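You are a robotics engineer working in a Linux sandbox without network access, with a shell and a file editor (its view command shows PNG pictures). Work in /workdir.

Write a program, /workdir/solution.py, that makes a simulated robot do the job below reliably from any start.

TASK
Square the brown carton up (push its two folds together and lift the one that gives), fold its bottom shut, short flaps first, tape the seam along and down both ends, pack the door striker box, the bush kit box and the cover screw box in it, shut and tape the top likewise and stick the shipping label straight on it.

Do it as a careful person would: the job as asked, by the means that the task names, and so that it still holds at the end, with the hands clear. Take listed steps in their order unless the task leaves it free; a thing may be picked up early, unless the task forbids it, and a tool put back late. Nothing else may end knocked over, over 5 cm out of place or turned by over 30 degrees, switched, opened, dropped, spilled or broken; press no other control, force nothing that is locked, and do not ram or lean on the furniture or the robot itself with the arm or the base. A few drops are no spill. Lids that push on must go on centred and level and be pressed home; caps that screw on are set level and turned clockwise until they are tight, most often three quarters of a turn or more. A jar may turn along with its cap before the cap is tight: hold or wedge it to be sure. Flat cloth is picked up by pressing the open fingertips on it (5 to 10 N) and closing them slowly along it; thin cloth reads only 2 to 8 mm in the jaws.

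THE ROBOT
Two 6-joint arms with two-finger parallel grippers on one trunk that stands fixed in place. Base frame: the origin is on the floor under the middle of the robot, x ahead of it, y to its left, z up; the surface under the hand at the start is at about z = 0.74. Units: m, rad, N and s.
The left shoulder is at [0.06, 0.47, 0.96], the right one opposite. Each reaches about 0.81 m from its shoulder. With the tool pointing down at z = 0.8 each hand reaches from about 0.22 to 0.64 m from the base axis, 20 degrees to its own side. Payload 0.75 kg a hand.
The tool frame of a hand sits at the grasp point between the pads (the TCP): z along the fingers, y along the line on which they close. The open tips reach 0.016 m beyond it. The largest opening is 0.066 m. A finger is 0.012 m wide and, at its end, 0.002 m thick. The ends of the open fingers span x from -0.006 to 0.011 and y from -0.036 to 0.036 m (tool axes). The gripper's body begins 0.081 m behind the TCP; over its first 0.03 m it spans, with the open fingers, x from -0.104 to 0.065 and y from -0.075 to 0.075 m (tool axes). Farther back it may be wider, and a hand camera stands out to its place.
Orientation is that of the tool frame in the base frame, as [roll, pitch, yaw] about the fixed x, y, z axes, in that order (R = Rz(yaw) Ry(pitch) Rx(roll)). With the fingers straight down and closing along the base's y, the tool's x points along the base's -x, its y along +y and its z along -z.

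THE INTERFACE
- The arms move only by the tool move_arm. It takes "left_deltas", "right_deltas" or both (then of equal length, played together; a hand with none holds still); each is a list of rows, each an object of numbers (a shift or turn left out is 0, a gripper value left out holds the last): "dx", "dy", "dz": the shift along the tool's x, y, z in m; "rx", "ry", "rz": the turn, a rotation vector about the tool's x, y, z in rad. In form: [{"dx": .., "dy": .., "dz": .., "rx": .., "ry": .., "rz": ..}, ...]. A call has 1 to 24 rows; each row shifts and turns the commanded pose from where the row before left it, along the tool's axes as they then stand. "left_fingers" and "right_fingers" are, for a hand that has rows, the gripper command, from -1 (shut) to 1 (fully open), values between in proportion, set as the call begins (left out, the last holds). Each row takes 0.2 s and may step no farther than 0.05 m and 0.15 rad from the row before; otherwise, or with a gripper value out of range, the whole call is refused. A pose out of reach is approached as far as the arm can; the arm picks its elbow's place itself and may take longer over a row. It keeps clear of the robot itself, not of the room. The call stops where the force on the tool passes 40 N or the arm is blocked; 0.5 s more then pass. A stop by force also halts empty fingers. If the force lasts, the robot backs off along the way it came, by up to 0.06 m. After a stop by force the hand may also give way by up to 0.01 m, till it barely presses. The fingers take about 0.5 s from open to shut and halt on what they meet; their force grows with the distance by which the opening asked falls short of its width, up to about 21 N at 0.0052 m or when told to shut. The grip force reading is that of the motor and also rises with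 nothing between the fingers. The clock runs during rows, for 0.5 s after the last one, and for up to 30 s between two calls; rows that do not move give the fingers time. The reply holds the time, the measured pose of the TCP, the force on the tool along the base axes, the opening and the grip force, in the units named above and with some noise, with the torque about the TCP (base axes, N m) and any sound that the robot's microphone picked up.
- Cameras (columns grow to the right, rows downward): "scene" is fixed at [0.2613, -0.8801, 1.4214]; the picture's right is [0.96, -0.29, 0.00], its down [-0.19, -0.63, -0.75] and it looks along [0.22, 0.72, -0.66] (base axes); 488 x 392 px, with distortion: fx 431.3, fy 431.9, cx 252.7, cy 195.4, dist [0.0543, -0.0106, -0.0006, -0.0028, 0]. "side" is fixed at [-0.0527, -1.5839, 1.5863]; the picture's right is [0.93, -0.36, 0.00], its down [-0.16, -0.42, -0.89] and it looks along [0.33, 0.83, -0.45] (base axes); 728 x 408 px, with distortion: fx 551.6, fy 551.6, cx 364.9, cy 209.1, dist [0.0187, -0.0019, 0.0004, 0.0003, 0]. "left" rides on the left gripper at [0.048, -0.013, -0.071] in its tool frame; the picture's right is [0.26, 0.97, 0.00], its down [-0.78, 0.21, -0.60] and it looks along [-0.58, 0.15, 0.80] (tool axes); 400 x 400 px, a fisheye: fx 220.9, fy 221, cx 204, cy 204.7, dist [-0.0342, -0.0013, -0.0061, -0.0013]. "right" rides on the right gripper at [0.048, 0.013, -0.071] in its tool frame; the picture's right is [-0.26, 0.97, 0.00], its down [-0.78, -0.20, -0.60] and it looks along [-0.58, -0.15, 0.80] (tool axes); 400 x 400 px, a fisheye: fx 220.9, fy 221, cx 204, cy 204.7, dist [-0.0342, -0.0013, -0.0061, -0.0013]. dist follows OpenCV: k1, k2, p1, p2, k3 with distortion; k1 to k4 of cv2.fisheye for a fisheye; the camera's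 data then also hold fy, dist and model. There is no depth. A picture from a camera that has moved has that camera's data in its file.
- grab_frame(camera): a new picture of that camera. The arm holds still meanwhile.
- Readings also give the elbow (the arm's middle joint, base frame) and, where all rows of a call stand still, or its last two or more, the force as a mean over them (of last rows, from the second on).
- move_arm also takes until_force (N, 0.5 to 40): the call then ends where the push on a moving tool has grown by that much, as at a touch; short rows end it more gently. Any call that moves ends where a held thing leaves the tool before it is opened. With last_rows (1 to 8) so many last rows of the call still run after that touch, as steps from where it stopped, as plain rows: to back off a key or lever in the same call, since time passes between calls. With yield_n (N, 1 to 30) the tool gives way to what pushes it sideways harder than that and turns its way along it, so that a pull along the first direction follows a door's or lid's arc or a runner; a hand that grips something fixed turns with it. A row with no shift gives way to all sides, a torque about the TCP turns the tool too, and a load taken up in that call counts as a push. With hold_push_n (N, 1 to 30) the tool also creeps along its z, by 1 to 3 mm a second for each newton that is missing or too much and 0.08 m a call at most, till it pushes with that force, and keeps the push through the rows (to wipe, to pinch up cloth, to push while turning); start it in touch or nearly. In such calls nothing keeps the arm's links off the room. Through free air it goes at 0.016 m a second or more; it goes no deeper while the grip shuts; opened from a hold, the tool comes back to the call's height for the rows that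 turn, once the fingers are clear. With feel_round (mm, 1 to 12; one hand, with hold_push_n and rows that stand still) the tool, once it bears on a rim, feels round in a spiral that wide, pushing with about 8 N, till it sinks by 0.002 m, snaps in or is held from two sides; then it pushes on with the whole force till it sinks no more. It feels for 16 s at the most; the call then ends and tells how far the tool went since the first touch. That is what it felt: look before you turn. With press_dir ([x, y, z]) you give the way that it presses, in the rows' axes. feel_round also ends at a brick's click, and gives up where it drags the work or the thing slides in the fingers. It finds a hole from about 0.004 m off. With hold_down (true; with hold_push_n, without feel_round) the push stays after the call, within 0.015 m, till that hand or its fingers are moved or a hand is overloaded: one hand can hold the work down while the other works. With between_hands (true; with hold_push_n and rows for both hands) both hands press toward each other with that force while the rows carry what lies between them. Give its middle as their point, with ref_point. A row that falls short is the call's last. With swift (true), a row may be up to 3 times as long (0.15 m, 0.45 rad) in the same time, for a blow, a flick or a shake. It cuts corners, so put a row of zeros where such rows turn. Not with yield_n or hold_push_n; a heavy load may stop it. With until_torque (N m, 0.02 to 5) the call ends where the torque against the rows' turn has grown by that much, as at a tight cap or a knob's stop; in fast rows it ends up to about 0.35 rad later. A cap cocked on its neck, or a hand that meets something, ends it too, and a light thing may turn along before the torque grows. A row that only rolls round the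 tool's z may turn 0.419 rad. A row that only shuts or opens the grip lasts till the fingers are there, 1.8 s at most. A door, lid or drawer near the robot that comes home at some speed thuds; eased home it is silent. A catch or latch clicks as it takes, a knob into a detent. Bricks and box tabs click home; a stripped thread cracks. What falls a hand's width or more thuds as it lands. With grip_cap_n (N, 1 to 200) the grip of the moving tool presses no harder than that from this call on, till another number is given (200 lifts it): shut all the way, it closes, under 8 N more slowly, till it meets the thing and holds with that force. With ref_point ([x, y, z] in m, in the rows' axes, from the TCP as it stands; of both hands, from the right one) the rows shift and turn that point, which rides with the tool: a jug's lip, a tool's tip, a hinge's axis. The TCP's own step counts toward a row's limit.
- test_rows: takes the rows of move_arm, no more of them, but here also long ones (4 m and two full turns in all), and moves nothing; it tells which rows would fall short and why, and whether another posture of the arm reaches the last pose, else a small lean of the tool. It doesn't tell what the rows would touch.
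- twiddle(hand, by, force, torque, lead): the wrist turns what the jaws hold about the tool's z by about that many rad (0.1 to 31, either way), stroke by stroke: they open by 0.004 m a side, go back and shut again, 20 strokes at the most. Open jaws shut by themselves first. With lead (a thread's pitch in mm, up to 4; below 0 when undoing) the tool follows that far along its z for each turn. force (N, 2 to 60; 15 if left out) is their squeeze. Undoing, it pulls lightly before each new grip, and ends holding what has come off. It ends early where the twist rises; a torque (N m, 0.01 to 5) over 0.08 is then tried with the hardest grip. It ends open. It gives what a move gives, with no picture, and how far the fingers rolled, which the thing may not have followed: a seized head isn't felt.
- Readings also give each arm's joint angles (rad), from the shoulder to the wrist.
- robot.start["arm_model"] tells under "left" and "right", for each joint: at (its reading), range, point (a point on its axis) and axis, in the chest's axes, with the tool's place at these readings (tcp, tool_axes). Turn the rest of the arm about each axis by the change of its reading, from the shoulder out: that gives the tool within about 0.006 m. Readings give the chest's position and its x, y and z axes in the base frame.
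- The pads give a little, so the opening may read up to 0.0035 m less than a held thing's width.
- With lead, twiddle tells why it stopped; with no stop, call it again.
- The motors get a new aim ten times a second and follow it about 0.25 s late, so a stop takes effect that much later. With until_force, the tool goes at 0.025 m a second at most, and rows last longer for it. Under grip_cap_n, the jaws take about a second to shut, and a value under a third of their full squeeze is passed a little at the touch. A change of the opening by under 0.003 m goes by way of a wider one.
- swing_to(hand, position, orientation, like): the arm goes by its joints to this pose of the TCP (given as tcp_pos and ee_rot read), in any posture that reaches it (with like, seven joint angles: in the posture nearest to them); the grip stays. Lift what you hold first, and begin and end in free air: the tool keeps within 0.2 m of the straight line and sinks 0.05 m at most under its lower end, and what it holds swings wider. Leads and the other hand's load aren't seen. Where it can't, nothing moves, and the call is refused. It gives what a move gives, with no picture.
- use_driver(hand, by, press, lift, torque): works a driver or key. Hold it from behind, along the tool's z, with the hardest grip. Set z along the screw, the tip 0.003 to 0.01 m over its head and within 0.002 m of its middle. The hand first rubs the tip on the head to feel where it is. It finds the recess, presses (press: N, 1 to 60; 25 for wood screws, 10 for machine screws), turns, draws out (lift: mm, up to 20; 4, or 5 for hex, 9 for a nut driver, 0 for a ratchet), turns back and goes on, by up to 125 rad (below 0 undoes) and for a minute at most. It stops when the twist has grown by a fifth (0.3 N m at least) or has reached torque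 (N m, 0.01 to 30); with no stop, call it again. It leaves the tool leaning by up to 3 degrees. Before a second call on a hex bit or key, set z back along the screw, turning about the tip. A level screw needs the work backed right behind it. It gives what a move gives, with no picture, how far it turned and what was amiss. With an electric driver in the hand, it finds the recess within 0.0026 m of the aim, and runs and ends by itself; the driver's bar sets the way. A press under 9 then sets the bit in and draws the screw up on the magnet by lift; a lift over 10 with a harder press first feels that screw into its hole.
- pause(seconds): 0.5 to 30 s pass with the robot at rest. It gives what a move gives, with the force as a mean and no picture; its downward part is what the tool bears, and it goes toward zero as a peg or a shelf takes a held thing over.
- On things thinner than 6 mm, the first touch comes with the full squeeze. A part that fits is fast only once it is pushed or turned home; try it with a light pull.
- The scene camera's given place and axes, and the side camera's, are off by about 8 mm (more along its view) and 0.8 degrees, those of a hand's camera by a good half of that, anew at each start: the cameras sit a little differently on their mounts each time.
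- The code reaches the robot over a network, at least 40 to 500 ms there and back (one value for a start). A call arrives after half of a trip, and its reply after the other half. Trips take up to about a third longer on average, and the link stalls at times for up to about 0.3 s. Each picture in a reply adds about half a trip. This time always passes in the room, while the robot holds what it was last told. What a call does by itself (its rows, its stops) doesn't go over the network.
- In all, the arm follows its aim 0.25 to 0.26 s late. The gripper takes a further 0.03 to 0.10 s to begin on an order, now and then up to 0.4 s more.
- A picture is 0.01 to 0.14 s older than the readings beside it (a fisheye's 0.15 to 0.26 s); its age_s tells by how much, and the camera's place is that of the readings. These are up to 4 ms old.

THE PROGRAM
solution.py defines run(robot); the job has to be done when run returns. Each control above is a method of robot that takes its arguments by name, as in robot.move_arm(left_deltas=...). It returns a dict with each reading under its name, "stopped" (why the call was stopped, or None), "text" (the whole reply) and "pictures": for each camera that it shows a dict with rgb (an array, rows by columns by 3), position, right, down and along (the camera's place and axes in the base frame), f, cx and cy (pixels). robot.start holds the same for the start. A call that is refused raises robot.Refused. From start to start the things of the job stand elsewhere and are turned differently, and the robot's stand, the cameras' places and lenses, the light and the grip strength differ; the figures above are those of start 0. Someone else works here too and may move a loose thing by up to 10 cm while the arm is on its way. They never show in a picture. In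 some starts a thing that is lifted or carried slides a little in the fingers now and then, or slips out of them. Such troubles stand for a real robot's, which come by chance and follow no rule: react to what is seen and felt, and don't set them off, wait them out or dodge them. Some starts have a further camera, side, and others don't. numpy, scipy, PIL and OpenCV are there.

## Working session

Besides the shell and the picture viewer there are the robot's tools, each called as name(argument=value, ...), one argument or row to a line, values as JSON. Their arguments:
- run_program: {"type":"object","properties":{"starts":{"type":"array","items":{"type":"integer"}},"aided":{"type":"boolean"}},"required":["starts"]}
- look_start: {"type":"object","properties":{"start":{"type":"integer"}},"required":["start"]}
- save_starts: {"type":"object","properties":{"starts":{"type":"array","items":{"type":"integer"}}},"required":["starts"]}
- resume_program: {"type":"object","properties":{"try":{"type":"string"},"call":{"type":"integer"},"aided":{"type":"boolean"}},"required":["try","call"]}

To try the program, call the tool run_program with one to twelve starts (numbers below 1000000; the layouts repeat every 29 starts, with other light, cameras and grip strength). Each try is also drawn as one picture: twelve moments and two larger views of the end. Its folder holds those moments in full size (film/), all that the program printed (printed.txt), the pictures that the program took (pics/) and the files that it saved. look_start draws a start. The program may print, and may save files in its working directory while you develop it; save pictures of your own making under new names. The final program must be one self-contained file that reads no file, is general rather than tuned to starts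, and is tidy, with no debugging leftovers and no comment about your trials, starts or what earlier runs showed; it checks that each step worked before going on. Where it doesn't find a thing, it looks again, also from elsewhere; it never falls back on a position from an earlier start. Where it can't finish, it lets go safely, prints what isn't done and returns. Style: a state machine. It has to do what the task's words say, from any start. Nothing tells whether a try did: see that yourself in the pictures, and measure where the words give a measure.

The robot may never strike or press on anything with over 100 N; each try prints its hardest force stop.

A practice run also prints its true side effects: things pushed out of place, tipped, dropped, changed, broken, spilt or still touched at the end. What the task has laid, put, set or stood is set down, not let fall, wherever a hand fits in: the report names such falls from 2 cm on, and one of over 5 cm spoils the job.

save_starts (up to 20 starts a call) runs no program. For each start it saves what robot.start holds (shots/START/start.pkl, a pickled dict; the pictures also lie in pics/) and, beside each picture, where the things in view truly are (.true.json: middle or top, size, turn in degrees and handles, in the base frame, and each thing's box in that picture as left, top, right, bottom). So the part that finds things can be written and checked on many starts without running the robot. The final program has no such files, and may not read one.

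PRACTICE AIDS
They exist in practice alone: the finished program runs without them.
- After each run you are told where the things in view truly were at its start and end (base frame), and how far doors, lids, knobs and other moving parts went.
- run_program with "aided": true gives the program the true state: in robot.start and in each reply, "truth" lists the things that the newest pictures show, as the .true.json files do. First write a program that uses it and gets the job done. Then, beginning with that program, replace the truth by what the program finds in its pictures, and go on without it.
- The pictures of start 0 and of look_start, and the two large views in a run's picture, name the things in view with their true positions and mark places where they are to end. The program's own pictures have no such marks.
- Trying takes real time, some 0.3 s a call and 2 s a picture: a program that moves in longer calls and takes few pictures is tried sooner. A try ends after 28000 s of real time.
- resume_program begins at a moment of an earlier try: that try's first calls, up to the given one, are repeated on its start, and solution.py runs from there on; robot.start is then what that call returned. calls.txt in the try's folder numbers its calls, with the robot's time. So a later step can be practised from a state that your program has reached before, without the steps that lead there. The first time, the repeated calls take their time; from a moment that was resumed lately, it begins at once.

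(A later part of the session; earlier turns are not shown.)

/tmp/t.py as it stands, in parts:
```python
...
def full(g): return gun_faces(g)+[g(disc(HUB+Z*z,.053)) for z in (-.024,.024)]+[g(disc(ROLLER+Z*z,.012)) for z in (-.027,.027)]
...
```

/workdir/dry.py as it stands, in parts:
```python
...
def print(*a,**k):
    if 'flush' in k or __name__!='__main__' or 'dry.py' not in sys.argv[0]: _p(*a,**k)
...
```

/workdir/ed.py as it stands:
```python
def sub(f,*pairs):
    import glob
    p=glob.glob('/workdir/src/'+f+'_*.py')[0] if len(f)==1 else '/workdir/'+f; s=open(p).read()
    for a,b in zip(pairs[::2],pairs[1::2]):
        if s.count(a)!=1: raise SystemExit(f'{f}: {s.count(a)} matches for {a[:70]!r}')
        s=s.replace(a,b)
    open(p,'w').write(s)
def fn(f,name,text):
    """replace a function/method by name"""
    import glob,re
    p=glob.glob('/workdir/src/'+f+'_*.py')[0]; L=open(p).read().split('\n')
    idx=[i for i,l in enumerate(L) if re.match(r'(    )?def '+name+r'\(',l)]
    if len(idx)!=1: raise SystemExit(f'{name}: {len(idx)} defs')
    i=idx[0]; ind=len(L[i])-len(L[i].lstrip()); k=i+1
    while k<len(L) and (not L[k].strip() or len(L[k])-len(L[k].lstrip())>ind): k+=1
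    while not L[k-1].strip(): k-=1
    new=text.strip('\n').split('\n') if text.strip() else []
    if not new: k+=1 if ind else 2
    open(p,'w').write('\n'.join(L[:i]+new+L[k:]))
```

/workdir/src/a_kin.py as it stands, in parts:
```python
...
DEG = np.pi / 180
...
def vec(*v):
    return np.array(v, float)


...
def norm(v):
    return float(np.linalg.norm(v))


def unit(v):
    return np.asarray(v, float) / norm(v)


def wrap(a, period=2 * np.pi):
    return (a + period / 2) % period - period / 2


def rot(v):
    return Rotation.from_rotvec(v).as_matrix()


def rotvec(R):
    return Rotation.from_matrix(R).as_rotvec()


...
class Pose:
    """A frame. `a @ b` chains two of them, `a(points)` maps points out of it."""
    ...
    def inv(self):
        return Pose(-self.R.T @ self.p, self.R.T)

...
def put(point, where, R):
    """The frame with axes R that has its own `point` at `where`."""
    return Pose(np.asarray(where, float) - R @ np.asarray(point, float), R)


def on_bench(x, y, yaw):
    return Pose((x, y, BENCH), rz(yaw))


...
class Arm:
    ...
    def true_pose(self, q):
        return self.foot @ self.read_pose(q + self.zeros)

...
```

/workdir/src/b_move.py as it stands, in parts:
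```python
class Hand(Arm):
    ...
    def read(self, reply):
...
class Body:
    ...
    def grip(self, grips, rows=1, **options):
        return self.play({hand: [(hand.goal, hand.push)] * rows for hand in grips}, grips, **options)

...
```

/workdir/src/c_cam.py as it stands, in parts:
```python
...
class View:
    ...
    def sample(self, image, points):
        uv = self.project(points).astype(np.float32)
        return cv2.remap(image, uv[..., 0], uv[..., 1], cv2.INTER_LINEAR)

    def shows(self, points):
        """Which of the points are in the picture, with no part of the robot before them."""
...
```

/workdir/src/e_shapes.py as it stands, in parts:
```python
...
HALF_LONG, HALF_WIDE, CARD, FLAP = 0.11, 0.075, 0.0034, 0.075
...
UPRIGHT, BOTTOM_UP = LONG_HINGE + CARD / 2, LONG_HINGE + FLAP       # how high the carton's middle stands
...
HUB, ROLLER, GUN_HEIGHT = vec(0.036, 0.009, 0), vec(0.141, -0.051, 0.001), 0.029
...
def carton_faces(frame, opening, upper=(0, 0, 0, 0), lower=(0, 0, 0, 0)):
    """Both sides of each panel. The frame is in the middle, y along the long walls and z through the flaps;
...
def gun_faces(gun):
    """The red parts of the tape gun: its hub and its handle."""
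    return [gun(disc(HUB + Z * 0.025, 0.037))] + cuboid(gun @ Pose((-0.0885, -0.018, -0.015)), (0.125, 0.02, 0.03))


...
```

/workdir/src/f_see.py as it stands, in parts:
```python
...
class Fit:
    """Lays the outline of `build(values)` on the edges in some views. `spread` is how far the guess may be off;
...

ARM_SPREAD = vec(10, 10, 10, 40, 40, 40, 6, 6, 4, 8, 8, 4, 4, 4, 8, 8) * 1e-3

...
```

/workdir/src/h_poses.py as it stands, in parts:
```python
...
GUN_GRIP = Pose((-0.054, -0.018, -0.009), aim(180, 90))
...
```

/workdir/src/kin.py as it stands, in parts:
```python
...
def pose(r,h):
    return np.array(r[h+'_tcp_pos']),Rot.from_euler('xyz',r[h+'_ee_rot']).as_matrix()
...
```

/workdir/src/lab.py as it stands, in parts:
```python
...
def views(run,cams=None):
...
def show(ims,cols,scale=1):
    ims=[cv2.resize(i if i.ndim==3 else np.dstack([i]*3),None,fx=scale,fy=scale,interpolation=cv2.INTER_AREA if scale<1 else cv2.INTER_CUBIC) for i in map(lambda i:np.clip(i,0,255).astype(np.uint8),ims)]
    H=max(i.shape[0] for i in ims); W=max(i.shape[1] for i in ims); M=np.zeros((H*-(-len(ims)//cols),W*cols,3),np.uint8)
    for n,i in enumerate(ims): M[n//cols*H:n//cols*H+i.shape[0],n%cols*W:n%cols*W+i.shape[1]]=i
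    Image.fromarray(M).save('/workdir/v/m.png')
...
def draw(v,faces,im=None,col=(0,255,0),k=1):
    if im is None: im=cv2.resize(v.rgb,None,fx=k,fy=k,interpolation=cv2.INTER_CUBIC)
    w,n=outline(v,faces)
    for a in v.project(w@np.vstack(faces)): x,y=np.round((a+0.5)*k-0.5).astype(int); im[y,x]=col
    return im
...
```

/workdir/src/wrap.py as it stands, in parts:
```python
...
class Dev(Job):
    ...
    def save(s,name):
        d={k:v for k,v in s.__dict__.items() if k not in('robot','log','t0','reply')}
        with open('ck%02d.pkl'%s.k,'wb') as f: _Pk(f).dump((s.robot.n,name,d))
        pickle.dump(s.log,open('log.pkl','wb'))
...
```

```bash
cd /workdir && cat src/wrap.py dry.py tapes.py pv.py; cat old/hook_081.py
```

```text
# ================= development wrapper =================
import pickle, time, sys, types, traceback, os, io
np.set_printoptions(linewidth=220, suppress=True)
class _Pk(pickle.Pickler):
    def persistent_id(s,o):
        if isinstance(o,type) and globals().get(o.__name__) is o and o.__module__==Pose.__module__: return o.__name__
class _Un(pickle.Unpickler):
    def persistent_load(s,n): return globals()[n]
class Proxy:
    def __init__(s,r): s.r=r; s.start=r.start; s.Refused=r.Refused; s.n=0; s.last=None; s.T={}; s.t0=time.time(); s.t=r.start['t']
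    def __getattr__(s,k):
        def f(**a):
            if time.time()-s.t0>float(CFG.get('limit',1300)) and k not in('grab_frame','pause'): raise TimeoutError('DEV real-time limit')
            s.n+=1
            if int(CFG.get('skip',0)): CFG['skip']=int(CFG['skip'])-1; return s.start
            try: s.last=getattr(s.r,k)(**a)
            except s.Refused as e: s.n-=1; k=='swing_to' or print('   REFUSED',k,str(e)[:150]); raise
            s.t=s.last.get('t',s.t)
            for t in s.last.get('truth') or []: s.T[t['name']]=t
            return s.last
        return f
def _tr(T):
    o=[]
    for t in sorted(T or [],key=lambda t:t['name']):
        n=t['name']
        if 'now' in t:
            if abs(t['now'])>=1 and n[-9:]!='back wall': o.append(''.join(w[0] for w in n.split()[2:])+'=%g'%t['now'])
        elif n=='brown carton': o.append(f"yaw{t['yaw']:g} tilt{t['tilt']}")
        elif n=='brown carton inside': o.append('in'+str(t.get('centre') or t.get('top')).replace(' ',''))
        elif 'tape' in n and 'gun' not in n: o.append(str({k:v for k,v in t.items() if k!='box'})[:200])
    return ' '.join(o)
def _i(v,k=1): return '('+','.join('%d'%round(x*k) for x in v)+')'
HANDLE_T=vec(-0.0934,-0.0170,0.0000)
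class Dev(Job):
    def __init__(s,robot):
        super().__init__(Proxy(robot)); s.log=[]; s.t0=time.time(); s.name=''; s.k=0
    def take(s,reply,moved):
        aims={h:h.aim for h in moved}; gaps={h:h.gap for h in moved}
        super().take(reply,moved)
        extra=[l[:160] for l in reply['text'].split('\n') if l and not l.startswith(('t:','left_','right_','chest','right joints','left joints','stops so far'))]
        if moved and s.name in CFG.get('v','') and not any(f.name in('travel','settle') for f in traceback.extract_stack()) or reply['stopped'] or any('heard' in l and l.replace('rip','').strip(' ,')!='heard:' or 'short' in l for l in extra):
            line=[f.lineno-LINE0 for f in traceback.extract_stack() if f.filename==Job.run.__code__.co_filename and LINE0<f.lineno<LINE1][-1:]
            print('  #%d L%s'%(s.robot.n,line[0] if line else ''),' '.join(h.side[0]+_i(aims[h].p,1e3)+'e'+_i(h.at.p-aims[h].p,1e3)+'F'+_i(h.force)+'g%.1f'%(h.gap*1e3) for h in moved),*extra)
    def picture(s,cam):
        v=super().picture(cam); s.logpic(cam,v.pose); return v
    def logpic(s,cam,pose=None):
        r=s.robot.last; pose=pose or s.right.at@s.right.lens
        s.log.append(dict(kind='pic',cam=cam,n=s.robot.n,state=s.name,pic=r['pictures'][cam],truth=r.get('truth'),q={k:h.q for k,h in s.hands.items()},errors={k:h.errors for k,h in s.hands.items()},gap={k:h.gap for k,h in s.hands.items()},mount=(pose.p,pose.R)))
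    def snap(s,*cams):
        for c in cams or ['scene']: s.picture(c)
        print('  #%d T'%s.robot.n,_tr(s.robot.last.get('truth')))
    def true_gun(s):
        t={t['name']:t for t in s.robot.last.get('truth') or []}.get('red tape gun')
        if not t: return None
        g=s.right.at@s.gun_grip.inv; c=vec(*t['centre'])
        def miss(v): R=rot(v)@g.R; return np.r_[(c+R@HANDLE_T-t['handles'][0])/.0005,(np.arccos(np.clip(R[2,2],-1,1))/DEG-t['tilt'])/.4,wrap(np.arctan2(R[1,0],R[0,0])-t['yaw']*DEG)/DEG/.4*np.hypot(*R[:2,0]),v/.1]
        return Pose(c,rot(least_squares(miss,np.zeros(3)).x)@g.R)
    def say(s,t,pic=True):
        o=''
        if pic:
            View(s.robot.grab_frame(camera=RIGHT)['pictures'][RIGHT]); s.logpic(RIGHT); g=s.true_gun(); i=s.robot.T.get('brown carton inside')
            if g:
                top=Pose((*(i.get('centre') or i['top'])[:2],s.top.p[2]),s.top.R); e=(s.right.at@s.gun_grip.inv).inv@g
                o='true'+_i(top.inv(g(ROLLER)),1e3)+' rot'+_i(rotvec(e.R)/DEG)
        print('   %-7s'%t,_i(s.roller_at(),1e3),o,'F'+_i(s.top.R.T@s.right.force),'g%.1f'%(s.right.gap*1e3),s.heard[s.said:]); s.said=len(s.heard)
    said=0
    def trouble(s):
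        print('   at',[(f.name,f.lineno-LINE0) for f in traceback.extract_tb(sys.exc_info()[2])][1:4]); s.snap(*s.fixed,*HANDS); s.k+=1; s.save('trouble'); print('[%d] trouble #%d'%(s.k,s.robot.n))
    def err(s,name):
        t=s.robot.T.get({FLAT_CARTON:'brown carton',GUN:'red tape gun','label':'shipping label'}.get(name,name)); p=s.places.get(name)
        if t and p is not None: return _i(p.p[:2]-t['centre'][:2],1e3)+'%.1f'%(wrap(p.yaw-(t['yaw']+90*(name=='label'))*DEG,np.pi*(1+(name in(FLAT_CARTON,GUN))))/DEG)
    def measure(s,name,views):
        ok=super().measure(name,views); p=s.places[name]; print('  #%d measure'%s.robot.n,name,ok,_i(p.p[:2],1e3),'%.0f'%(p.yaw/DEG),'err',s.err(name)); return ok
    def measure_carton(s,views,*a,**k):
        ok=super().measure_carton(views,*a,**k); p=s.places[CARTON]
        print('  #%d carton'%s.robot.n,ok,_i(p.p[:2],1e3),'%.1f'%(p.yaw/DEG),'op%.0f'%(s.opening/DEG),_i(s.flaps/DEG),'| T',_tr(s.robot.last.get('truth'))); return ok
    def learn_arms(s):
        super().learn_arms(); print('  learnt',s.err(FLAT_CARTON),*(_i(h.errors,1e3) for h in s.both))
    def save(s,name):
        d={k:v for k,v in s.__dict__.items() if k not in('robot','log','t0','reply')}
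        with open('ck%02d.pkl'%s.k,'wb') as f: _Pk(f).dump((s.robot.n,name,d))
        pickle.dump(s.log,open('log.pkl','wb'))
    def step(s,state):
        s.k+=1; s.name=state.__name__; s.save(s.name)
        print('[%d] %s #%d t%.0f r%.0f'%(s.k,s.name,s.robot.n,s.robot.t,time.time()-s.t0))
        if s.k>s.k0+1 and s.name in CFG.get('stop','').split(',') or sum(s.setbacks.values())-s.s0>int(CFG.get('fails',0)): s.snap(*s.fixed); return None
        return super().step(state)
HOOK
def run(robot):
    o=sys.stdout; sys.stdout=open('out.txt','w',buffering=1); j=Dev(robot); state=None
    try:
        if robot.start['t']>0:
            n,name,d=_Un(open('/workdir/resume.pkl','rb')).load(); j.__dict__.update(d); j.robot.n=n; j.k-=1
            for h in j.both:
                if 'skip' not in CFG and norm(h.reading.p-robot.start[h.side+'_tcp_pos'])>0.004: raise Exception('STATE MISMATCH %s'%[_i(robot.start[h.side+'_tcp_pos']-h.reading.p,1e3) for h in j.both])
                h.read(robot.start)
            state=getattr(j,CFG.get('at',name))
        j.k0=j.k; j.s0=sum(j.setbacks.values()); state=state or j.survey
        while state: state=j.step(state)
    except Exception:
        print('\n'.join(l[:170] for l in traceback.format_exc(limit=-4).split('\n') if '^^' not in l)); j.snap(*j.fixed); j.k+=1; j.save('end'); print('[%d] end #%d'%(j.k,j.robot.n))
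    finally:
        pickle.dump(j.log,open('log.pkl','wb')); print('END t%.0f r%.0f'%(j.robot.t,time.time()-j.t0)); sys.stdout=o
# kinematic dry run of the whole job on layouts: python3 dry.py 0 1 2 ... (-v)
exec(open('/workdir/src/lab.py').read())
import traceback; V='-v' in sys.argv; sys.argv=[a for a in sys.argv if a!='-v']
class Fake:
    class Refused(Exception): pass
GUNFIX={0:(0.484,-0.57),5:(0.484,-0.55),17:(0.484,-0.42),19:(0.484,-0.46),23:(0.484,-0.5),27:(0.484,-0.616),15:(0.43,-0.555)}
class Dry(Job):
    def __init__(s,n):
        r=Fake(); r.start=pickle.load(open(f'/workdir/shots/{n}/start.pkl','rb')); super().__init__(r); s.n=n; s.notes=[]; s.rows=0; s.state=''
        T=TR[n]; P=lambda t,o=0: on_bench(*t['centre'][:2],(t['yaw']+o)*DEG); v=shot(n)
        s.true={k:P(T[k]) for k in BOXES}; s.true.update({FLAT_CARTON:P(T['brown carton']),'label':P(T['shipping label'],90),'leaflet':spot_leaflet(v) or on_bench(0.78,-0.2,0)})
        s.true[GUN]=on_bench(*GUNFIX[n],10*DEG) if n in GUNFIX else spot_gun(v)
        for h in s.both: h.set_errors(np.random.default_rng(n).normal(size=16)*ARM_SPREAD*0.8)
    def warn(s,t):
        t=s.state[:12]+':'+t
        if t not in s.notes: s.notes.append(t)
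    def tracks(s,paths,speed):
        tr=super().tracks(paths,speed)
        for h,p in paths.items():
            p=p[-1] if isinstance(p,list) else p; lean=h.true_pose(tr[h][-1][0]).apart(p)[1]/DEG
            if lean>6: s.warn('%s lean%d'%(h.side[0],lean//3*3))
        return tr
    def play(s,tracks,grips=None,**o):
        s.heard='rip'
        for h,g in (grips or {}).items(): h.gap=g if g>0 else s.expect
        n=len(next(iter(tracks.values()))); s.rows+=n+3
        for i in range(n):
            for h,t in tracks.items(): h.command(*t[i]); h.q=h.goal.copy()
            if i%2==0:
                for h in tracks:
                    sh=s.shape(h)[PAST_ELBOW]
                    for k in ('stand','walls','label','leaflet',GUN):
                        if not(k==GUN and 'gun' in s.state or k=='label' and 'label' in s.state) and any(b.distance(sh)<-0.002 for b in s.room.get(k,[])): s.warn(h.side[0]+' hits '+k+(str(h.at.p.round(2))+str(np.argmin([min(b.distance(x[None]) for b in s.room[k]) for x in sh])) if V else ''))
                if between(s.shape(s.left),s.shape(s.right))<-0.005: s.warn('arms'+(str([h.q.round(1) for h in s.both]) if V else ''))
        return True
    def swing(s,h,q,splits=2): h.command(q); h.q=q.copy(); s.rows+=12; return True
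    def wait(s,t): s.rows+=t*5
    def settle(s,*h): pass
    def snap(s,*h): pass
    def clamp_along(s,p,e):
        if 'label' in s.state: s.notes.append('shift'+str(e.p[:2].round(2)))
        super().clamp_along(p,e)
    def picture(s,c): s.rows+=4; s.pics+=1; return types.SimpleNamespace()
    pics=0; expect=0
    def search(s,name,spot,first=()): s.note(name,s.true[name])
    def measure(s,name,views): s.expect=s.sizes[name][1] if name in BOXES else 0.02 if name==GUN else 0; return True
    def measure_carton(s,v,l): s.expect=0; return True
    def learn_arms(s):
        global calibrate
        calibrate=lambda v,p,r:(types.SimpleNamespace(shares=np.ones(9)),p); super().learn_arms()
    def pick(s,h,name,g):
        if s.state=='make_room':
            s.notes.append('park-'+h.side[0]+name[0])
            if sum(n[:4]=='park' for n in s.notes)>7: raise Exception('endless parking')
        return super().pick(h,name,g)
    def push(s,name,plans):
        p=next(plans,(None,None))
        if p[0]: d,a=p[1].apart(s.places[name]); s.notes.append('push-%s-%s(%d,%d)'%(name[0],''.join(h.side[0] for h in p[0]),d*1e3,a/DEG))
        if len(s.notes)>14: raise Exception('endless')
        return super().push(name,iter([p]))
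    def step(s,state):
        s.state=state.__name__
        return None if s.state==os.environ.get('STOP') else state()
Fit=lambda v,c,b,g,s:types.SimpleNamespace(share=1,counts=0,values=np.array(g,float)); fit_place=lambda v,c,f,p:(types.SimpleNamespace(share=1),p); Fake.T={}; _p=print
def print(*a,**k):
    if 'flush' in k or __name__!='__main__' or 'dry.py' not in sys.argv[0]: _p(*a,**k)
mounting=lambda v,p:None; right_way_round=lambda v,p:p
def one(n):
    t=time.time(); j=Dry(n); e='OK'
    try: j.run()
    except Exception as x: e='FAIL %s %r %s'%(j.state,x,[l.line[:70] for l in traceback.extract_tb(x.__traceback__) if 'i_job' in l.filename][-1:])
    return '%d %s %s t%d p%d cpu%d'%(n,e,', '.join(j.notes),j.rows/5,j.pics,time.time()-t)
if __name__=='__main__':
    from multiprocessing import Pool
    for l in Pool(2).imap(one,[int(a) for a in sys.argv[1:]] or range(29)): print(l,flush=True)
#!/usr/bin/env python3
# tapes.py RUN [state]: unrolled strips (near wall | top | far wall) from the pictures after taping
exec(open('/workdir/src/lab.py').read())
ims=[]
for d in sorted(glob.glob(f'/workdir/runs/{sys.argv[1]}_*')):
    V=[v for v in views(d.split('/')[-1]) if v.log['state'] in sys.argv[2:] or ['put_gun_back','check_tape'].count(v.log['state'])]
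    G=[]
    for v in V:
        if not G or v.n-G[-1][-1].n>15: G.append([])
        G[-1].append(v)
    for g in G:
        T={k:t for v in g for k,t in v.truth.items()}
        if 'brown carton inside' not in T: continue
        i=T['brown carton inside']; c=i.get('centre') or i.get('top'); up=c[2]>0.85; mid=BOTTOM_UP if up else UPRIGHT
        H=[v for v in g if v.hand]
        f=Fit(H,'brown',lambda v:carton_faces(on_bench(*v[:3])+Z*mid,v[3],np.full(4,np.pi/2),np.full(4,0 if up else np.pi/2)),[c[0],c[1],wrap((T['brown carton']['yaw']+90)*DEG,np.pi),np.pi/2],[.02,.02,.1,.1])
        top=on_bench(*f.values[:3])+Z*(mid+UPRIGHT); s,x=np.meshgrid(np.arange(-.2,.2,.001),np.arange(-.05,.05,.001)); over=np.maximum(np.abs(s)-OUTER_LONG,0)
        P=top(np.dstack([x,np.clip(s,-OUTER_LONG,OUTER_LONG),-over])); N=np.where((over>0)[...,None],np.sign(s)[...,None]*(top.R@Y),Z)
        sc=[((v.pose.p-P)*N).sum(2)/np.linalg.norm(v.pose.p-P,axis=2)**2*v.shows(P.reshape(-1,3)).reshape(s.shape) for v in g]
        im=np.take_along_axis(np.array([v.sample(v.rgb,P) for v in g]),np.argmax(sc,0)[None,...,None],0)[0].copy()
        cv2.putText(im,d.split('start')[1]+' '+str(g[0].n),(2,12),0,.4,(255,255,255)); im[-1]=0; im[:,-1]=0; ims.append(im)
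show(ims,3 if len(ims)>8 else 2)
#!/usr/bin/env python3
# pv.py RUN COLS SCALE n[:x0,y0,x1,y1] ... | a-b | state[:cam] : shows logged pictures by call number
import sys,glob,pickle,numpy as np,cv2,re
from PIL import Image
r=sys.argv[1]; d,=glob.glob(f'/workdir/runs/{r.replace("_","_start")}'+('' if '_' in r else '_*')); L=pickle.load(open(d+'/log.pkl','rb')); ims=[]; k=float(sys.argv[3])
for a in sys.argv[4:]:
    a,_,c=a.partition(':')
    if re.match(r'\d',a): lo,hi=map(int,(a.split('-')*2)[:2]); S=[l for l in L if lo<=l['n']<=hi]
    else: S=[l for l in L if l['state']==a]
    if c.isalpha(): S=[l for l in S if l['cam']==c]; c=''
    for l in S:
        im=l['pic']['rgb']
        if c: x0,y0,x1,y1=map(int,c.split(',')); im=im[y0:y1,x0:x1]
        z=k*400/im.shape[1]; im=cv2.resize(np.ascontiguousarray(im),None,fx=z,fy=z,interpolation=cv2.INTER_CUBIC if z>1 else cv2.INTER_AREA)
        cv2.putText(im,f"{l['n']} {l['cam']}",(2,12),0,0.45,(255,255,0)); ims.append(im)
cols=min(int(sys.argv[2]),len(ims)); H=max(i.shape[0] for i in ims); W=max(i.shape[1] for i in ims); M=np.zeros((H*-(-len(ims)//cols),W*cols,3),np.uint8)
for n,i in enumerate(ims): M[n//cols*H:n//cols*H+i.shape[0],n%cols*W:n%cols*W+i.shape[1]]=i
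Image.fromarray(M).save('/workdir/v/m.png')
    def again(s):
        right, lying, grip = s.right, s.tipping_place, s.gun_grip
        s.go({right: [tipped(lying, 90) @ grip + Z * 0.03, tipped(lying, 90) @ grip]}, 0.08); s.bear_gun(False)
        with s.level_wrist(): s.go({right: [tipped(lying, a) @ grip for a in range(80, -1, -10)]}, 0.08)
        s.snap(); s.release(right,.05); s.go({right:right.aim+Z*.09},grips={right:OPEN}); s.note(GUN,lying-Z*GUN_HEIGHT); s.measure(GUN,[s.picture(RIGHT)])
        home=s.places[GUN]+Z*GUN_HEIGHT; s.go({right:[home@GUN_GRIP+Z*.06,home@GUN_GRIP]},.08,{right:.05}); s.settle(right); s.grip({right:0})
        s.gun_grip=grip=GUN_GRIP + (home.inv(right.at.p) - GUN_GRIP.p) * (1, 0, 1); s.room[GUN]=[]; s.bear_gun(False); s.say('grasp'); s.go({right:lying@grip},.05)
        with s.level_wrist(): s.go({right: [tipped(lying, a) @ grip for a in range(10, 91, 10)]}, 0.08)
        s.bear_gun(True); s.go({right: [right.aim + Z * 0.03,s.roller(-.19,-.04,45)]}, 0.08); s.say('up')
    def exp(s):
        r,l,R=s.right,s.left,s.roller; s.heard=''; s.again(); w=OUTER_LONG+.0115
        s.go({l:side_hold(s.top).pushing(-14*Z)},.05); P=(0,1,-8); t=0
        for ze in (-.02,-.006,.004,.014):
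            print('near',ze); s.go({r:[R(-.15,-.04,45),R(-w,-.04,45)]},.07); s.go({r:[R(-w,-.04,45,(0,f,0)) for f in (4,8,8)]}); s.say('push')
            s.go({r:R(-w,ze,45,(0,8,1))},.03); s.say('up')
            s.go({r:[R(-w-.006,ze,45),R(-w-.006,.026,35),R(-.11,.028,t),R(-.098,.022,t),R(-.098,.012,t,P)]},.05); s.say('land')
            s.go({r:R(-.01,.012,t,P)},.04); s.say('on',0); s.go({r:[R(-.01,.05,t),R(-.15,.07,30),R(-.17,0,45)]},.1); s.say('away',0)
        s.go({r:R(-.15,.06,20)})
        for ye,zl in ((.088,-.008),(.1,-.008),(.112,-.008),(.1,-.025)):
            print('far',ye,zl); s.go({r:[R(.05,.05,t),R(.05,.022,t)]},.1); s.go({r:[R(.05,.012,t,P),R(ye,.012,t,P)]},.04); s.say('end')
            s.go({r:[R(ye,.028,-5),R(ye+.005,.028,-64),R(w+.004,.026,-64),R(w+.004,zl,-64)]},.06); s.settle(r); s.say('round')
            s.go({r:[R(w,zl,-64,(0,-f,0)) for f in (4,8,8)]}); s.say('push'); s.go({r:R(w,-.05,-64,(0,-8,0))},.03); s.say('down')
            s.go({r:[R(.15,-.04,-50),R(.16,.06,-15),R(.05,.07,t)]},.1); s.say('away',0)
```

```bash
cd /workdir && cat src/lab.py; cat runs/081_*/out.txt | cut -c1-110 | head -70
```

```text
# offline helper: everything in one namespace
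import pickle,glob,json,sys,os,types
from PIL import Image
for _f in sorted(glob.glob('/workdir/src/[a-z]_*.py')): exec(compile(open(_f).read(),_f,'exec'))
np.set_printoptions(linewidth=200,suppress=True)
_m=types.ModuleType('devpose'); _m.Pose=Pose; sys.modules['devpose']=_m
def views(run,cams=None):
    out=[]
    for l in pickle.load(open(sorted(glob.glob('/workdir/runs/'+(run.replace('_','_start') if '_' in run and 'start' not in run else run+'*')))[0]+'/log.pkl','rb')):
        if l['kind']!='pic' or (cams and l['cam'] not in cams): continue
        hs={}
        for k in HANDS:
            if 'q' in l: h=Arm(k); h.set_errors(l['errors'][k]); h.q=l['q'][k]; h.gap=l['gap'][k]
            else: h=Hand(k,l['r'])
            hs[k]=h
        v=View(l['pic'],hs.get(l['cam']),np.vstack([arm_shape(h,h.q,h.gap) for h in hs.values()])); v.hands=hs; v.truth={t['name']:t for t in l.get('truth') or []}; v.cam=l['cam']; v.n=l.get('n'); v.pose=Pose(*l['mount']) if 'mount' in l else v.pose; v.log=l; out.append(v)
    return out
def show(ims,cols,scale=1):
    ims=[cv2.resize(i if i.ndim==3 else np.dstack([i]*3),None,fx=scale,fy=scale,interpolation=cv2.INTER_AREA if scale<1 else cv2.INTER_CUBIC) for i in map(lambda i:np.clip(i,0,255).astype(np.uint8),ims)]
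    H=max(i.shape[0] for i in ims); W=max(i.shape[1] for i in ims); M=np.zeros((H*-(-len(ims)//cols),W*cols,3),np.uint8)
    for n,i in enumerate(ims): M[n//cols*H:n//cols*H+i.shape[0],n%cols*W:n%cols*W+i.shape[1]]=i
    Image.fromarray(M).save('/workdir/v/m.png')
tip=vec(0,0,0.016); G=0.066
def gunR(h,n,phi):
    gz=-vec(np.cos(h*DEG),np.sin(h*DEG),0); t=-np.cross(gz,n)
    return axes(gz,x=np.cos(phi*DEG)*n+np.sin(phi*DEG)*t)
GH=Pose((-0.052,-0.017,-0.005),aim(0,56,0))
GUNS=np.vstack([rod((-0.14,-0.017,0),(-0.04,-0.017,0),0.019,5),[(0.031+0.026*np.cos(a),0.008+0.026*np.sin(a),0,0.031) for a in np.arange(8)*np.pi/4],[(0.1,-0.03,0,0.03),(0.135,-0.043,0.012,0.018),(0.135,-0.043,-0.012,0.018)]])
GC=Pose((-0.056,-0.017,-0.009),aim(180,90,0))
def wd(a,p): return norm(p.p-p.R[:,2]*HAND-a.shoulder)
def flap(out,hinge,a,r,off=0.002):
    a=a*DEG; return hinge+r*(Z*np.cos(a)-out*np.sin(a))+off*(out*np.cos(a)+Z*np.sin(a))
def trace(arm,poses,point=tip):
    q,c=arm.entry(poses,point=point)
    if q is None: return None
    Q=[q]; lean=0
    for a,b in zip(poses,poses[1:]):
        n=int(max(a.apart(b)[0]/0.02,a.apart(b)[1]/0.1))+1
        for k in range(n):
            p=a.toward(b,(k+1)/n); q=arm.follow(p,q,point)
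            if q is None: return None
            lean=max(lean,arm.true_pose(q).apart(p)[1])
        Q.append(q)
    return np.array(Q),lean/DEG
import time
TR=pickle.load(open('/workdir/truth.pkl','rb'))
def shot(s,cam='scene'):
    st=pickle.load(open(f'/workdir/shots/{s}/start.pkl','rb')); hs={h:Hand(h,st) for h in HANDS}
    if cam not in st['pictures']: return None
    return View(st['pictures'][cam],hs.get(cam),np.vstack([arm_shape(h,h.q,h.gap) for h in hs.values()]))
def draw(v,faces,im=None,col=(0,255,0),k=1):
    if im is None: im=cv2.resize(v.rgb,None,fx=k,fy=k,interpolation=cv2.INTER_CUBIC)
    w,n=outline(v,faces)
    for a in v.project(w@np.vstack(faces)): x,y=np.round((a+0.5)*k-0.5).astype(int); im[y,x]=col
    return im
def perr(p,t,period=np.pi,off=0):
    if p is None: return 'NONE'
    return '%d,%d,%d'%(*((p.p[:2]-t['centre'][:2])*1e3).round(),round(wrap(p.yaw-(t['yaw']+off)*DEG,period)/DEG))
[15] exp #275 t484 r0
  #278 T yaw-58 tilt90 bbf=90.2 fbf=90.2 ftf=1.2 in[0.37,-0.086,0.911] lbf=89.9 lw=87.8 rbf=89.9 rw=87.8
  #282 measure tape gun True (570,-547) 78 err (0,-4)-0.6
   grasp   (-57,-455,-150) true(61,-426,-149) rot(0,0,0) F(7,-6,0) g19.5 
   up      (-5,-190,-38) true(-2,-196,-38) rot(-1,0,1) F(1,-2,-8) g19.5 
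near -0.02
   push    (-2,-125,-37) true(2,-130,-39) rot(0,0,1) F(4,-7,-8) g19.8  rip
   up      (-4,-122,-19) true(0,-129,-25) rot(-1,0,3) F(-1,-3,-9) g20.1 
   land    (-1,-101,13) true(4,-106,12) rot(-2,1,1) F(0,-1,4) g19.5  rip
   on      (-1,-16,13)  F(-4,-3,2) g19.5  rip, rip
  #302 L722 r(564,-365,1031)e(-2,-2,2)F(-2,1,-2)g19.5 heard: snap
   away    (-2,-170,3)  F(-1,2,-2) g19.5  snap
near -0.006
   push    (-1,-126,-38) true(5,-128,-38) rot(-1,1,1) F(2,-6,-6) g19.5  rip
   up      (-2,-123,-5) true(4,-129,-10) rot(-1,1,2) F(0,-5,-9) g20.1  rip
   land    (0,-104,13) true(5,-109,12) rot(-1,1,1) F(1,-1,4) g19.5  rip
   on      (1,-16,13)  F(-4,-3,1) g19.5  rip, rip
  #312 L722 r(564,-365,1031)e(-2,-4,3)F(-2,0,-3)g19.5 heard: snap
   away    (-2,-172,4)  F(-1,1,-3) g19.5  snap
near 0.004
   push    (-2,-126,-37) true(2,-129,-38) rot(-3,0,1) F(2,-6,-8) g19.5  rip
   up      (-2,-117,10) true(2,-124,5) rot(-2,0,2) F(0,-3,-8) g19.8  rip
   land    (1,-102,13) true(4,-109,12) rot(-3,0,1) F(1,-2,4) g19.5  rip
   on      (0,-17,12)  F(-3,-4,1) g19.5  rip, rip
  #321 L722 r(564,-365,1031)e(0,-2,3)F(-2,0,-3)g19.5 heard: snap
   away    (0,-171,3)  F(-1,1,-3) g19.5  snap
near 0.014
   push    (0,-125,-37) true(2,-130,-41) rot(-5,0,2) F(3,-7,-8) g19.5  rip
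   up      (-4,-110,18) true(-2,-118,11) rot(-5,0,3) F(0,0,-9) g19.8  rip
   land    (1,-102,12) true(4,-107,12) rot(-3,1,1) F(0,-3,4) g19.5  rip
   on      (1,-19,12)  F(-2,-2,1) g19.5  rip, rip
  #330 L722 r(564,-365,1031)e(0,-2,2)F(-2,1,-1)g19.5 heard: snap
   away    (0,-171,3)  F(-1,2,-1) g19.5  snap
far 0.088 -0.008
   end     (2,79,12) true(6,75,12) rot(-3,1,0) F(-4,-4,1) g19.5  rip, rip
   round   (-1,128,-11) true(1,125,-10) rot(-4,1,0) F(-5,-6,-4) g19.5  rip
   push    (8,117,-9) true(-3,123,-15) rot(0,-4,-2) F(5,10,-7) g20.1 
   down    (10,117,-47) true(-2,122,-54) rot(0,-4,-3) F(0,4,-2) g20.1  rip
  #344 L722 r(380,-71,1181)e(6,1,5)F(3,6,-3)g19.5 heard: snap
   away    (7,48,75)  F(6,4,-3) g19.5  snap
far 0.1 -0.008
   end     (6,97,12) true(10,96,13) rot(-5,1,0) F(-4,-4,0) g19.5  rip, rip
   round   (1,129,-9) true(6,129,-11) rot(-4,2,-1) F(-2,-2,-2) g19.5 
   push    (4,118,-14) true(-5,124,-21) rot(-1,-3,-3) F(5,10,-6) g19.8  rip
   down    (4,118,-51) true(-6,125,-58) rot(-1,-3,-3) F(-1,5,-1) g19.8 
  #356 L722 r(380,-71,1181)e(2,5,0)F(2,6,-3)g19.5 heard: snap
   away    (5,51,69)  F(5,4,-3) g19.5  snap
far 0.112 -0.008
   end     (-2,118,5) true(-4,119,5) rot(-6,0,-1) F(-3,-1,-5) g19.5  rip, rip
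   round   (0,129,-9) true(0,129,-10) rot(-4,1,0) F(1,1,-2) g19.5 
   push    (4,119,-14) true(-6,123,-20) rot(-1,-3,-2) F(4,10,-7) g19.8  rip
   down    (4,119,-50) true(-6,124,-55) rot(0,-3,-2) F(1,6,-2) g19.8 
  #368 L722 r(380,-71,1181)e(2,4,-1)F(2,6,-3)g19.5 heard: snap
   away    (4,50,68)  F(5,4,-3) g19.5  snap
far 0.1 -0.025
   end     (4,101,12) true(2,100,12) rot(-3,0,0) F(-3,-4,2) g19.5  rip, rip
   round   (-2,130,-26) true(-4,130,-28) rot(-3,0,0) F(0,-1,-3) g19.5  rip
   push    (1,118,-29) true(-8,123,-35) rot(-1,-3,-2) F(5,11,-7) g19.8  rip
   down    (3,118,-48) true(-9,123,-54) rot(1,-4,-2) F(1,5,-2) g20.1  rip
  #381 L722 r(380,-71,1181)e(4,0,-1)F(3,6,-3)g19.5 heard: snap
   away    (4,46,69)  F(6,4,-3) g19.5  snap
END t660 r209
```

```bash
cd /workdir && export OMP_NUM_THREADS=1 OPENBLAS_NUM_THREADS=1; python3 - <<'E'
import pickle,glob,numpy as np
for d in sorted(glob.glob('runs/077_*')):
    L=pickle.load(open(d+'/log.pkl','rb')); last={}; out=[]
    for l in L:
        for t in l['truth'] or []:
            if 'centre' in t and t['name'] in ('brown carton','red tape gun','shipping label','door striker box','bush kit box','cover screw box') or 'feeder' in t['name']:
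                c=np.array(t.get('centre') or t['top']); p=last.get(t['name'])
                if p is not None and np.linalg.norm(c-p[0])>0.008 and (l['state']=='survey'): out.append((t['name'],p[1],l['n'],l['state'],(c-p[0]).round(3).tolist()))
                last[t['name']]=c,l['n']
    print(d,out)
E
./pv.py 081 4 0.8 exp:right; python3 -c "
from PIL import Image
im=Image.open('/workdir/v/m.png'); im.crop((0,0,1280,320)).save('/workdir/v/m.png')"
```

```text
runs/077_start13 []
runs/077_start29 []
runs/077_start30 []
runs/077_start33 []
runs/077_start34 []
runs/077_start36 []
runs/077_start38 []
runs/077_start45 []
runs/077_start49 []
runs/077_start51 []
runs/077_start54 []
runs/077_start56 []
```

View /workdir/v/m.png

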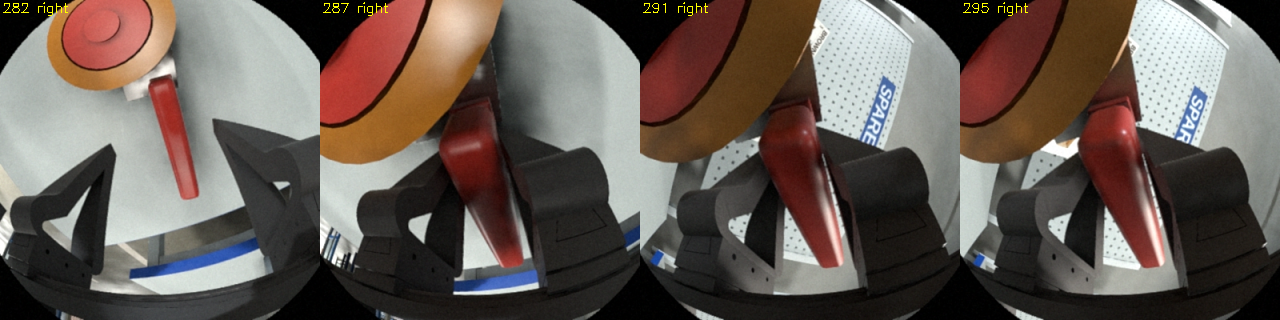

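```bash
cd /workdir && export OMP_NUM_THREADS=1 OPENBLAS_NUM_THREADS=1; cat > /tmp/g1.py <<'E'
exec(open('/workdir/src/lab.py').read())
HANDLE_T=vec(-0.0934,-0.0170,0.0000)
def true_gun(v,g):
    t=v.truth.get('red tape gun')
    if not t: return None
    c=vec(*t['centre'])
    def miss(w): R=rot(w)@g.R; return np.r_[(c+R@HANDLE_T-t['handles'][0])/.0005,(np.arccos(np.clip(R[2,2],-1,1))/DEG-t['tilt'])/.4,wrap(np.arctan2(R[1,0],R[0,0])-t['yaw']*DEG)/DEG/.4*np.hypot(*R[:2,0]),w/.1]
    return Pose(c,rot(least_squares(miss,np.zeros(3)).x)@g.R)
def slip(v): return put(GUN_GRIP.p,GUN_GRIP.p+v[:3],rot(v[3:]))
I=lambda v,k=1:'('+','.join('%.1f'%(x*k) for x in v)+')'
if __name__=='__main__':
  V=views('081',['right'])[1:]; ims=[]
  for i,v in enumerate(V):
    v.cover=np.zeros((0,4)); g=v.hand.true_pose(v.q)@GUN_GRIP.inv; t=true_gun(v,g)
    f=Fit([v],'red',lambda w:gun_faces(g@slip(w)),np.zeros(6),(.004,)*3+(.1,)*3,(40,24,12,6,3,3)); m=g@slip(f.values)
    if i==0: bias=m.inv@t; print('bias',I(bias.p,1e3),I(rotvec(bias.R)/DEG))
    print(v.n,'%.2f'%f.share,I(f.values[:3],1e3),I(f.values[3:]/DEG),'true rot',I(rotvec((g.inv@t).R)/DEG),'roller err: plain',I(t.inv(g(ROLLER))-ROLLER,1e3),'diff',I(t.inv((m@bias)(ROLLER))-ROLLER,1e3))
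    if i in(0,3,16): ims.append(draw(v,gun_faces(m)))
  show(ims,3)
E
python3 /tmp/g1.py | awk 'NR<4||NR%2==0'
```

```text
bias (3.6,-0.3,3.5) (-0.6,-0.5,-0.1)
287 0.88 (-2.6,0.8,2.2) (0.6,0.4,0.6) true rot (0.0,-0.0,0.4) roller err: plain (-1.3,-2.0,-5.6) diff (-0.0,0.0,0.0)
291 0.94 (-2.2,0.3,2.2) (0.0,0.4,0.8) true rot (-1.0,-0.1,0.6) roller err: plain (0.1,2.5,-3.0) diff (2.0,4.9,3.0)
295 1.00 (-2.1,0.3,2.5) (0.3,0.7,1.3) true rot (-0.3,0.0,1.4) roller err: plain (-0.9,0.1,-2.3) diff (1.5,4.2,2.8)
300 0.84 (-1.4,-0.1,1.4) (-3.2,2.3,0.4) true rot (-1.6,0.6,0.9) roller err: plain (1.9,2.4,-1.9) diff (4.8,3.8,-1.2)
307 0.94 (-1.6,0.2,3.2) (0.3,1.4,2.4) true rot (-1.5,0.6,2.2) roller err: plain (-1.8,-3.0,-1.0) diff (2.0,4.8,2.7)
315 1.00 (-1.8,0.5,2.9) (-1.4,0.9,1.0) true rot (-2.9,0.5,0.7) roller err: plain (-1.0,2.5,-2.8) diff (1.4,5.7,3.3)
319 0.87 (-2.1,0.8,2.0) (-4.2,2.8,1.2) true rot (-3.4,0.4,1.0) roller err: plain (1.9,1.3,-3.2) diff (4.6,6.3,-3.0)
326 0.92 (-1.6,0.9,2.8) (-2.2,1.0,2.9) true rot (-4.6,0.0,2.7) roller err: plain (-2.4,-5.2,-5.4) diff (1.6,5.0,1.3)
334 0.82 (-3.1,0.7,3.9) (-4.9,1.4,0.6) true rot (-3.0,0.9,0.3) roller err: plain (2.9,3.3,-2.4) diff (3.9,6.2,5.0)
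341 0.78 (-4.0,0.7,1.8) (-1.0,-2.2,-2.3) true rot (-0.2,-3.8,-2.4) roller err: plain (9.2,11.7,-18.7) diff (7.8,4.1,-3.3)
347 0.83 (-2.6,0.8,2.8) (-5.7,2.6,-0.5) true rot (-4.6,1.0,-0.5) roller err: plain (3.3,6.1,-3.0) diff (4.5,5.7,-0.7)
353 0.82 (-3.8,0.8,1.7) (-1.7,-1.1,-1.6) true rot (-0.6,-2.8,-2.5) roller err: plain (8.7,12.3,-15.6) diff (7.7,7.2,-3.6)
359 0.85 (-2.5,0.6,2.4) (-4.9,2.0,-0.5) true rot (-5.7,-0.1,-0.8) roller err: plain (2.3,8.3,-7.8) diff (3.5,7.3,-4.4)
365 0.80 (-3.6,0.7,2.3) (-1.0,-1.5,-1.4) true rot (-0.7,-2.9,-1.8) roller err: plain (8.2,9.8,-16.5) diff (7.5,5.3,-3.1)
371 0.81 (-2.3,0.5,2.5) (-4.4,1.8,-0.4) true rot (-2.9,-0.4,-0.3) roller err: plain (3.2,5.7,-7.3) diff (4.6,5.0,-3.1)
378 0.72 (-3.5,0.7,2.9) (-0.4,-1.7,-1.5) true rot (-0.6,-2.8,-2.0) roller err: plain (8.1,10.2,-16.1) diff (7.5,5.1,-1.7)
```

View /workdir/v/m.png

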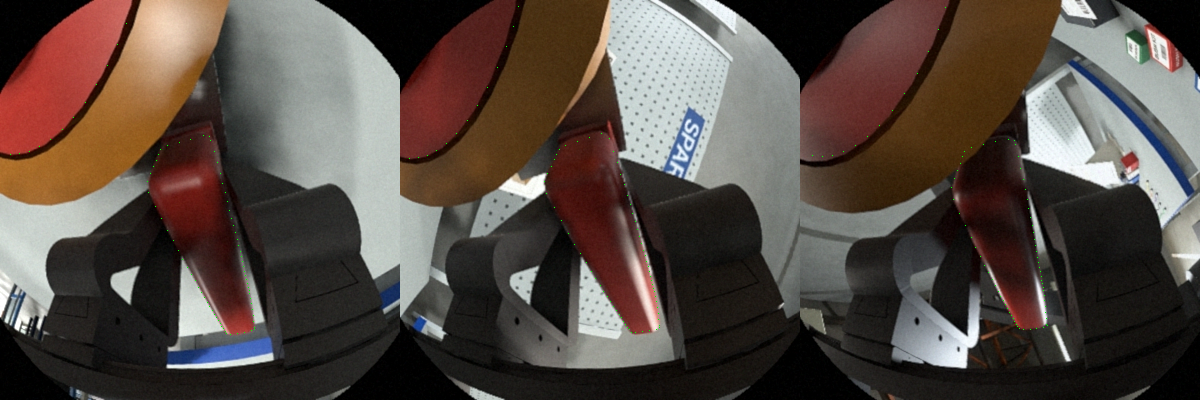

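```bash
cd /workdir && export OMP_NUM_THREADS=1 OPENBLAS_NUM_THREADS=1; cp -r src old/src_082; ./tapes.py 077
```

```text
(no output)
```

View /workdir/v/m.png

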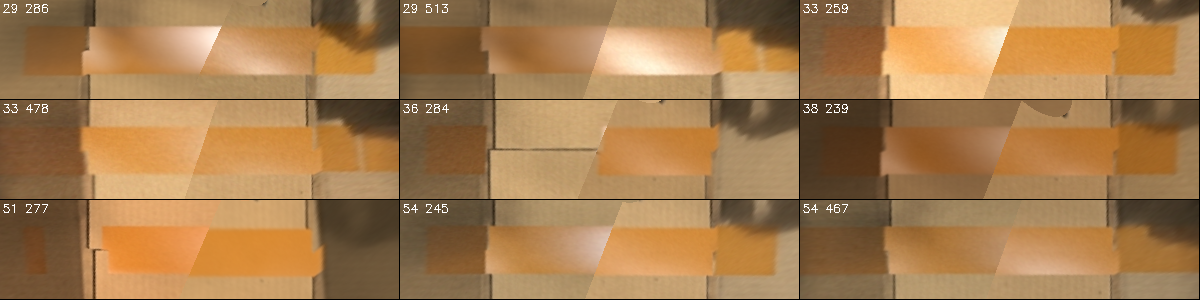

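```bash
cd /workdir && export OMP_NUM_THREADS=1 OPENBLAS_NUM_THREADS=1; python3 - <<'E'
from ed import *
sub('f','''ARM_SPREAD = vec(''','''def tape_contrast(views, top):
    """For spots along the seam and down both ends, how much their colour differs from the card on either side."""
    spots = [(vec(0, y, 0), Z) for y in np.linspace(-0.1, 0.1, 21)]
    spots += [(vec(0, s * (HALF_LONG + CARD), z), s * Y) for s in (-1, 1) for z in (-0.013, -0.024, -0.035)]
    across, found = np.outer((-0.04, -0.033, -0.014, -0.008, 0.008, 0.014, 0.033, 0.04), X), []
    logs = [np.log(cv2.GaussianBlur(view.rgb.astype(np.float32), (0, 0), 1) + 5) for view in views]
    for spot, normal in spots:
        points, contrasts = top(spot + across), []
        for view, log in zip(views, logs):
            if view.shows(points).all() and unit(view.pose.p - top(spot)) @ top.R @ normal > 0.3:
                colours = view.sample(log, points[None])[0]
                hues = colours[:, ::2] - colours[:, 1:2]
                contrasts.append(min(norm(hues[2:6].mean(0) - side.mean(0)) for side in (hues[:2], hues[6:])))
        found.append(max(contrasts, default=np.nan))
    return np.array(found)


def gun_in_hand(view, grip):
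    """The gun's frame in the hand that took the view, or None if it is not there."""
    def slipped(v):
        return grip.inv @ put(grip.p, grip.p + v[:3], rot(v[3:]))

    view.cover, hand = view.cover[:0], view.hand.true_pose(view.q)
    fit = Fit([view], 'red', lambda v: gun_faces(hand @ slipped(v)), np.zeros(6), [0.004] * 3 + [0.1] * 3, (40, 24, 12, 6, 3, 3))
    print('   in hand', round(fit.share, 2), (fit.values * ([1e3] * 3 + [1 / DEG] * 3)).round(1))  # DEV
    return slipped(fit.values) if fit.share > 0.45 else None


ARM_SPREAD = vec(''')
E
cat > /tmp/t1.py <<'E'
exec(open('/workdir/src/lab.py').read())
for d in sorted(glob.glob(f'/workdir/runs/077_*')):
    V=[v for v in views(d.split('/')[-1]) if v.log['state']=='put_gun_back']; G=[]
    for v in V:
        if not G or v.n-G[-1][-1].n>15: G.append([])
        G[-1].append(v)
    for g in G:
        T={k:t for v in g for k,t in v.truth.items()}
        i=T['brown carton inside']; c=i.get('centre') or i.get('top'); up=c[2]>0.85; mid=BOTTOM_UP if up else UPRIGHT
        H=[v for v in g if v.hand]
        f=Fit(H,'brown',lambda v:carton_faces(on_bench(*v[:3])+Z*mid,v[3],np.full(4,np.pi/2),np.full(4,0 if up else np.pi/2)),[c[0],c[1],wrap((T['brown carton']['yaw']+90)*DEG,np.pi),np.pi/2],[.02,.02,.1,.1])
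        top=on_bench(*f.values[:3])+Z*(mid+UPRIGHT)
        print(d[-2:],' '.join('%2.0f'%x for x in tape_contrast(g,top)*100))
E
python3 /tmp/t1.py; grep -A8 press_label runs/077_start29/out.txt | cut -c1-250; grep -B2 -A6 'lay_label' runs/077_start29/out.txt | cut -c1-200 | head
```

```text
29 42 46 43 40 39 35 31 26 21 19 23 26 32 36 39 40 40 39 38 35 24 33 29 27 55 55 52
29 45 38 33 31 25 19 16  9  7 10 14 18 21 24 27 29 32 35 37 36 16 33 31 31 45 52 43
33 55 56 55 55 52 53 52 48 46 45 44 42 42 42 44 46 50 50 50 49 51 27 26 21 68 63 61
33 59 57 55 53 50 48 44 39 36 32 29 29 28 28 29 28 29 33 35 36 37 21 17 15 50 46 38
36  2  1  1  0  0  0  1  1  1  1 20 36 37 40 42 44 46 39 36 39 44 31 28 27  1  1  1
38 56 60 60 58 56 53 50 46 44 40 36 32 29 26 26 28 31 38 39 44 48 29 27 25 62 60 56
51  9 40 62 64 63 62 60 59 58 57 55 55 55 55 55 56 56 54 53 51 52  0  1  0  5  1  0
54 45 45 43 41 38 35 32 28 25 22 21 23 27 31 35 37 38 37 37 39 42 31 28 26 54 51 47
54 45 38 35 37 37 35 31 24 19 13  9  9 10 13 16 18 21 23 26 29 30 26 24 23 46 47 47
[28] press_label #540 t1132 r997
   stuck 0.45 (0.005971287737717065, 0.02245794709869798) {'name': 'shipping label', 'centre': [0.404, -0.066, 0.845], 'size': [0.064, 0.1, 0.0], 'yaw': -150.0, 'tilt': 0, 'foot_top_z': [0.844, 0.845]}
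press_label: the label does not lie flat and straight
   at [('press_label', 659)]
  #559 T yaw-59 tilt90 btf=89.9 fbf=90 ftf=90.3 ltf=90 lw=87.8 rtf=90 rw=87.8
[29] trouble #559
END t1159 r1021
[26] take_label #517 t1080 r958
  #520 measure label True (594,-35) 16 err (0,1)0.6
[27] lay_label #526 t1102 r970
   label 0.6382978723404256 [47] [ 0.0043 -0.001  -0.0002  0.0309  0.0013  0.0175]
[28] press_label #540 t1132 r997
   stuck 0.45 (0.005971287737717065, 0.02245794709869798) {'name': 'shipping label', 'centre': [0.404, -0.066, 0.845], 'size': [0.064, 0.1, 0.0], 'yaw': -150.0, 'tilt': 0, 'foot_top_z': [0.844, 0.845]
press_label: the label does not lie flat and straight
   at [('press_label', 659)]
  #559 T yaw-59 tilt90 btf=89.9 fbf=90 ftf=90.3 ltf=90 lw=87.8 rtf=90 rw=87.8
```

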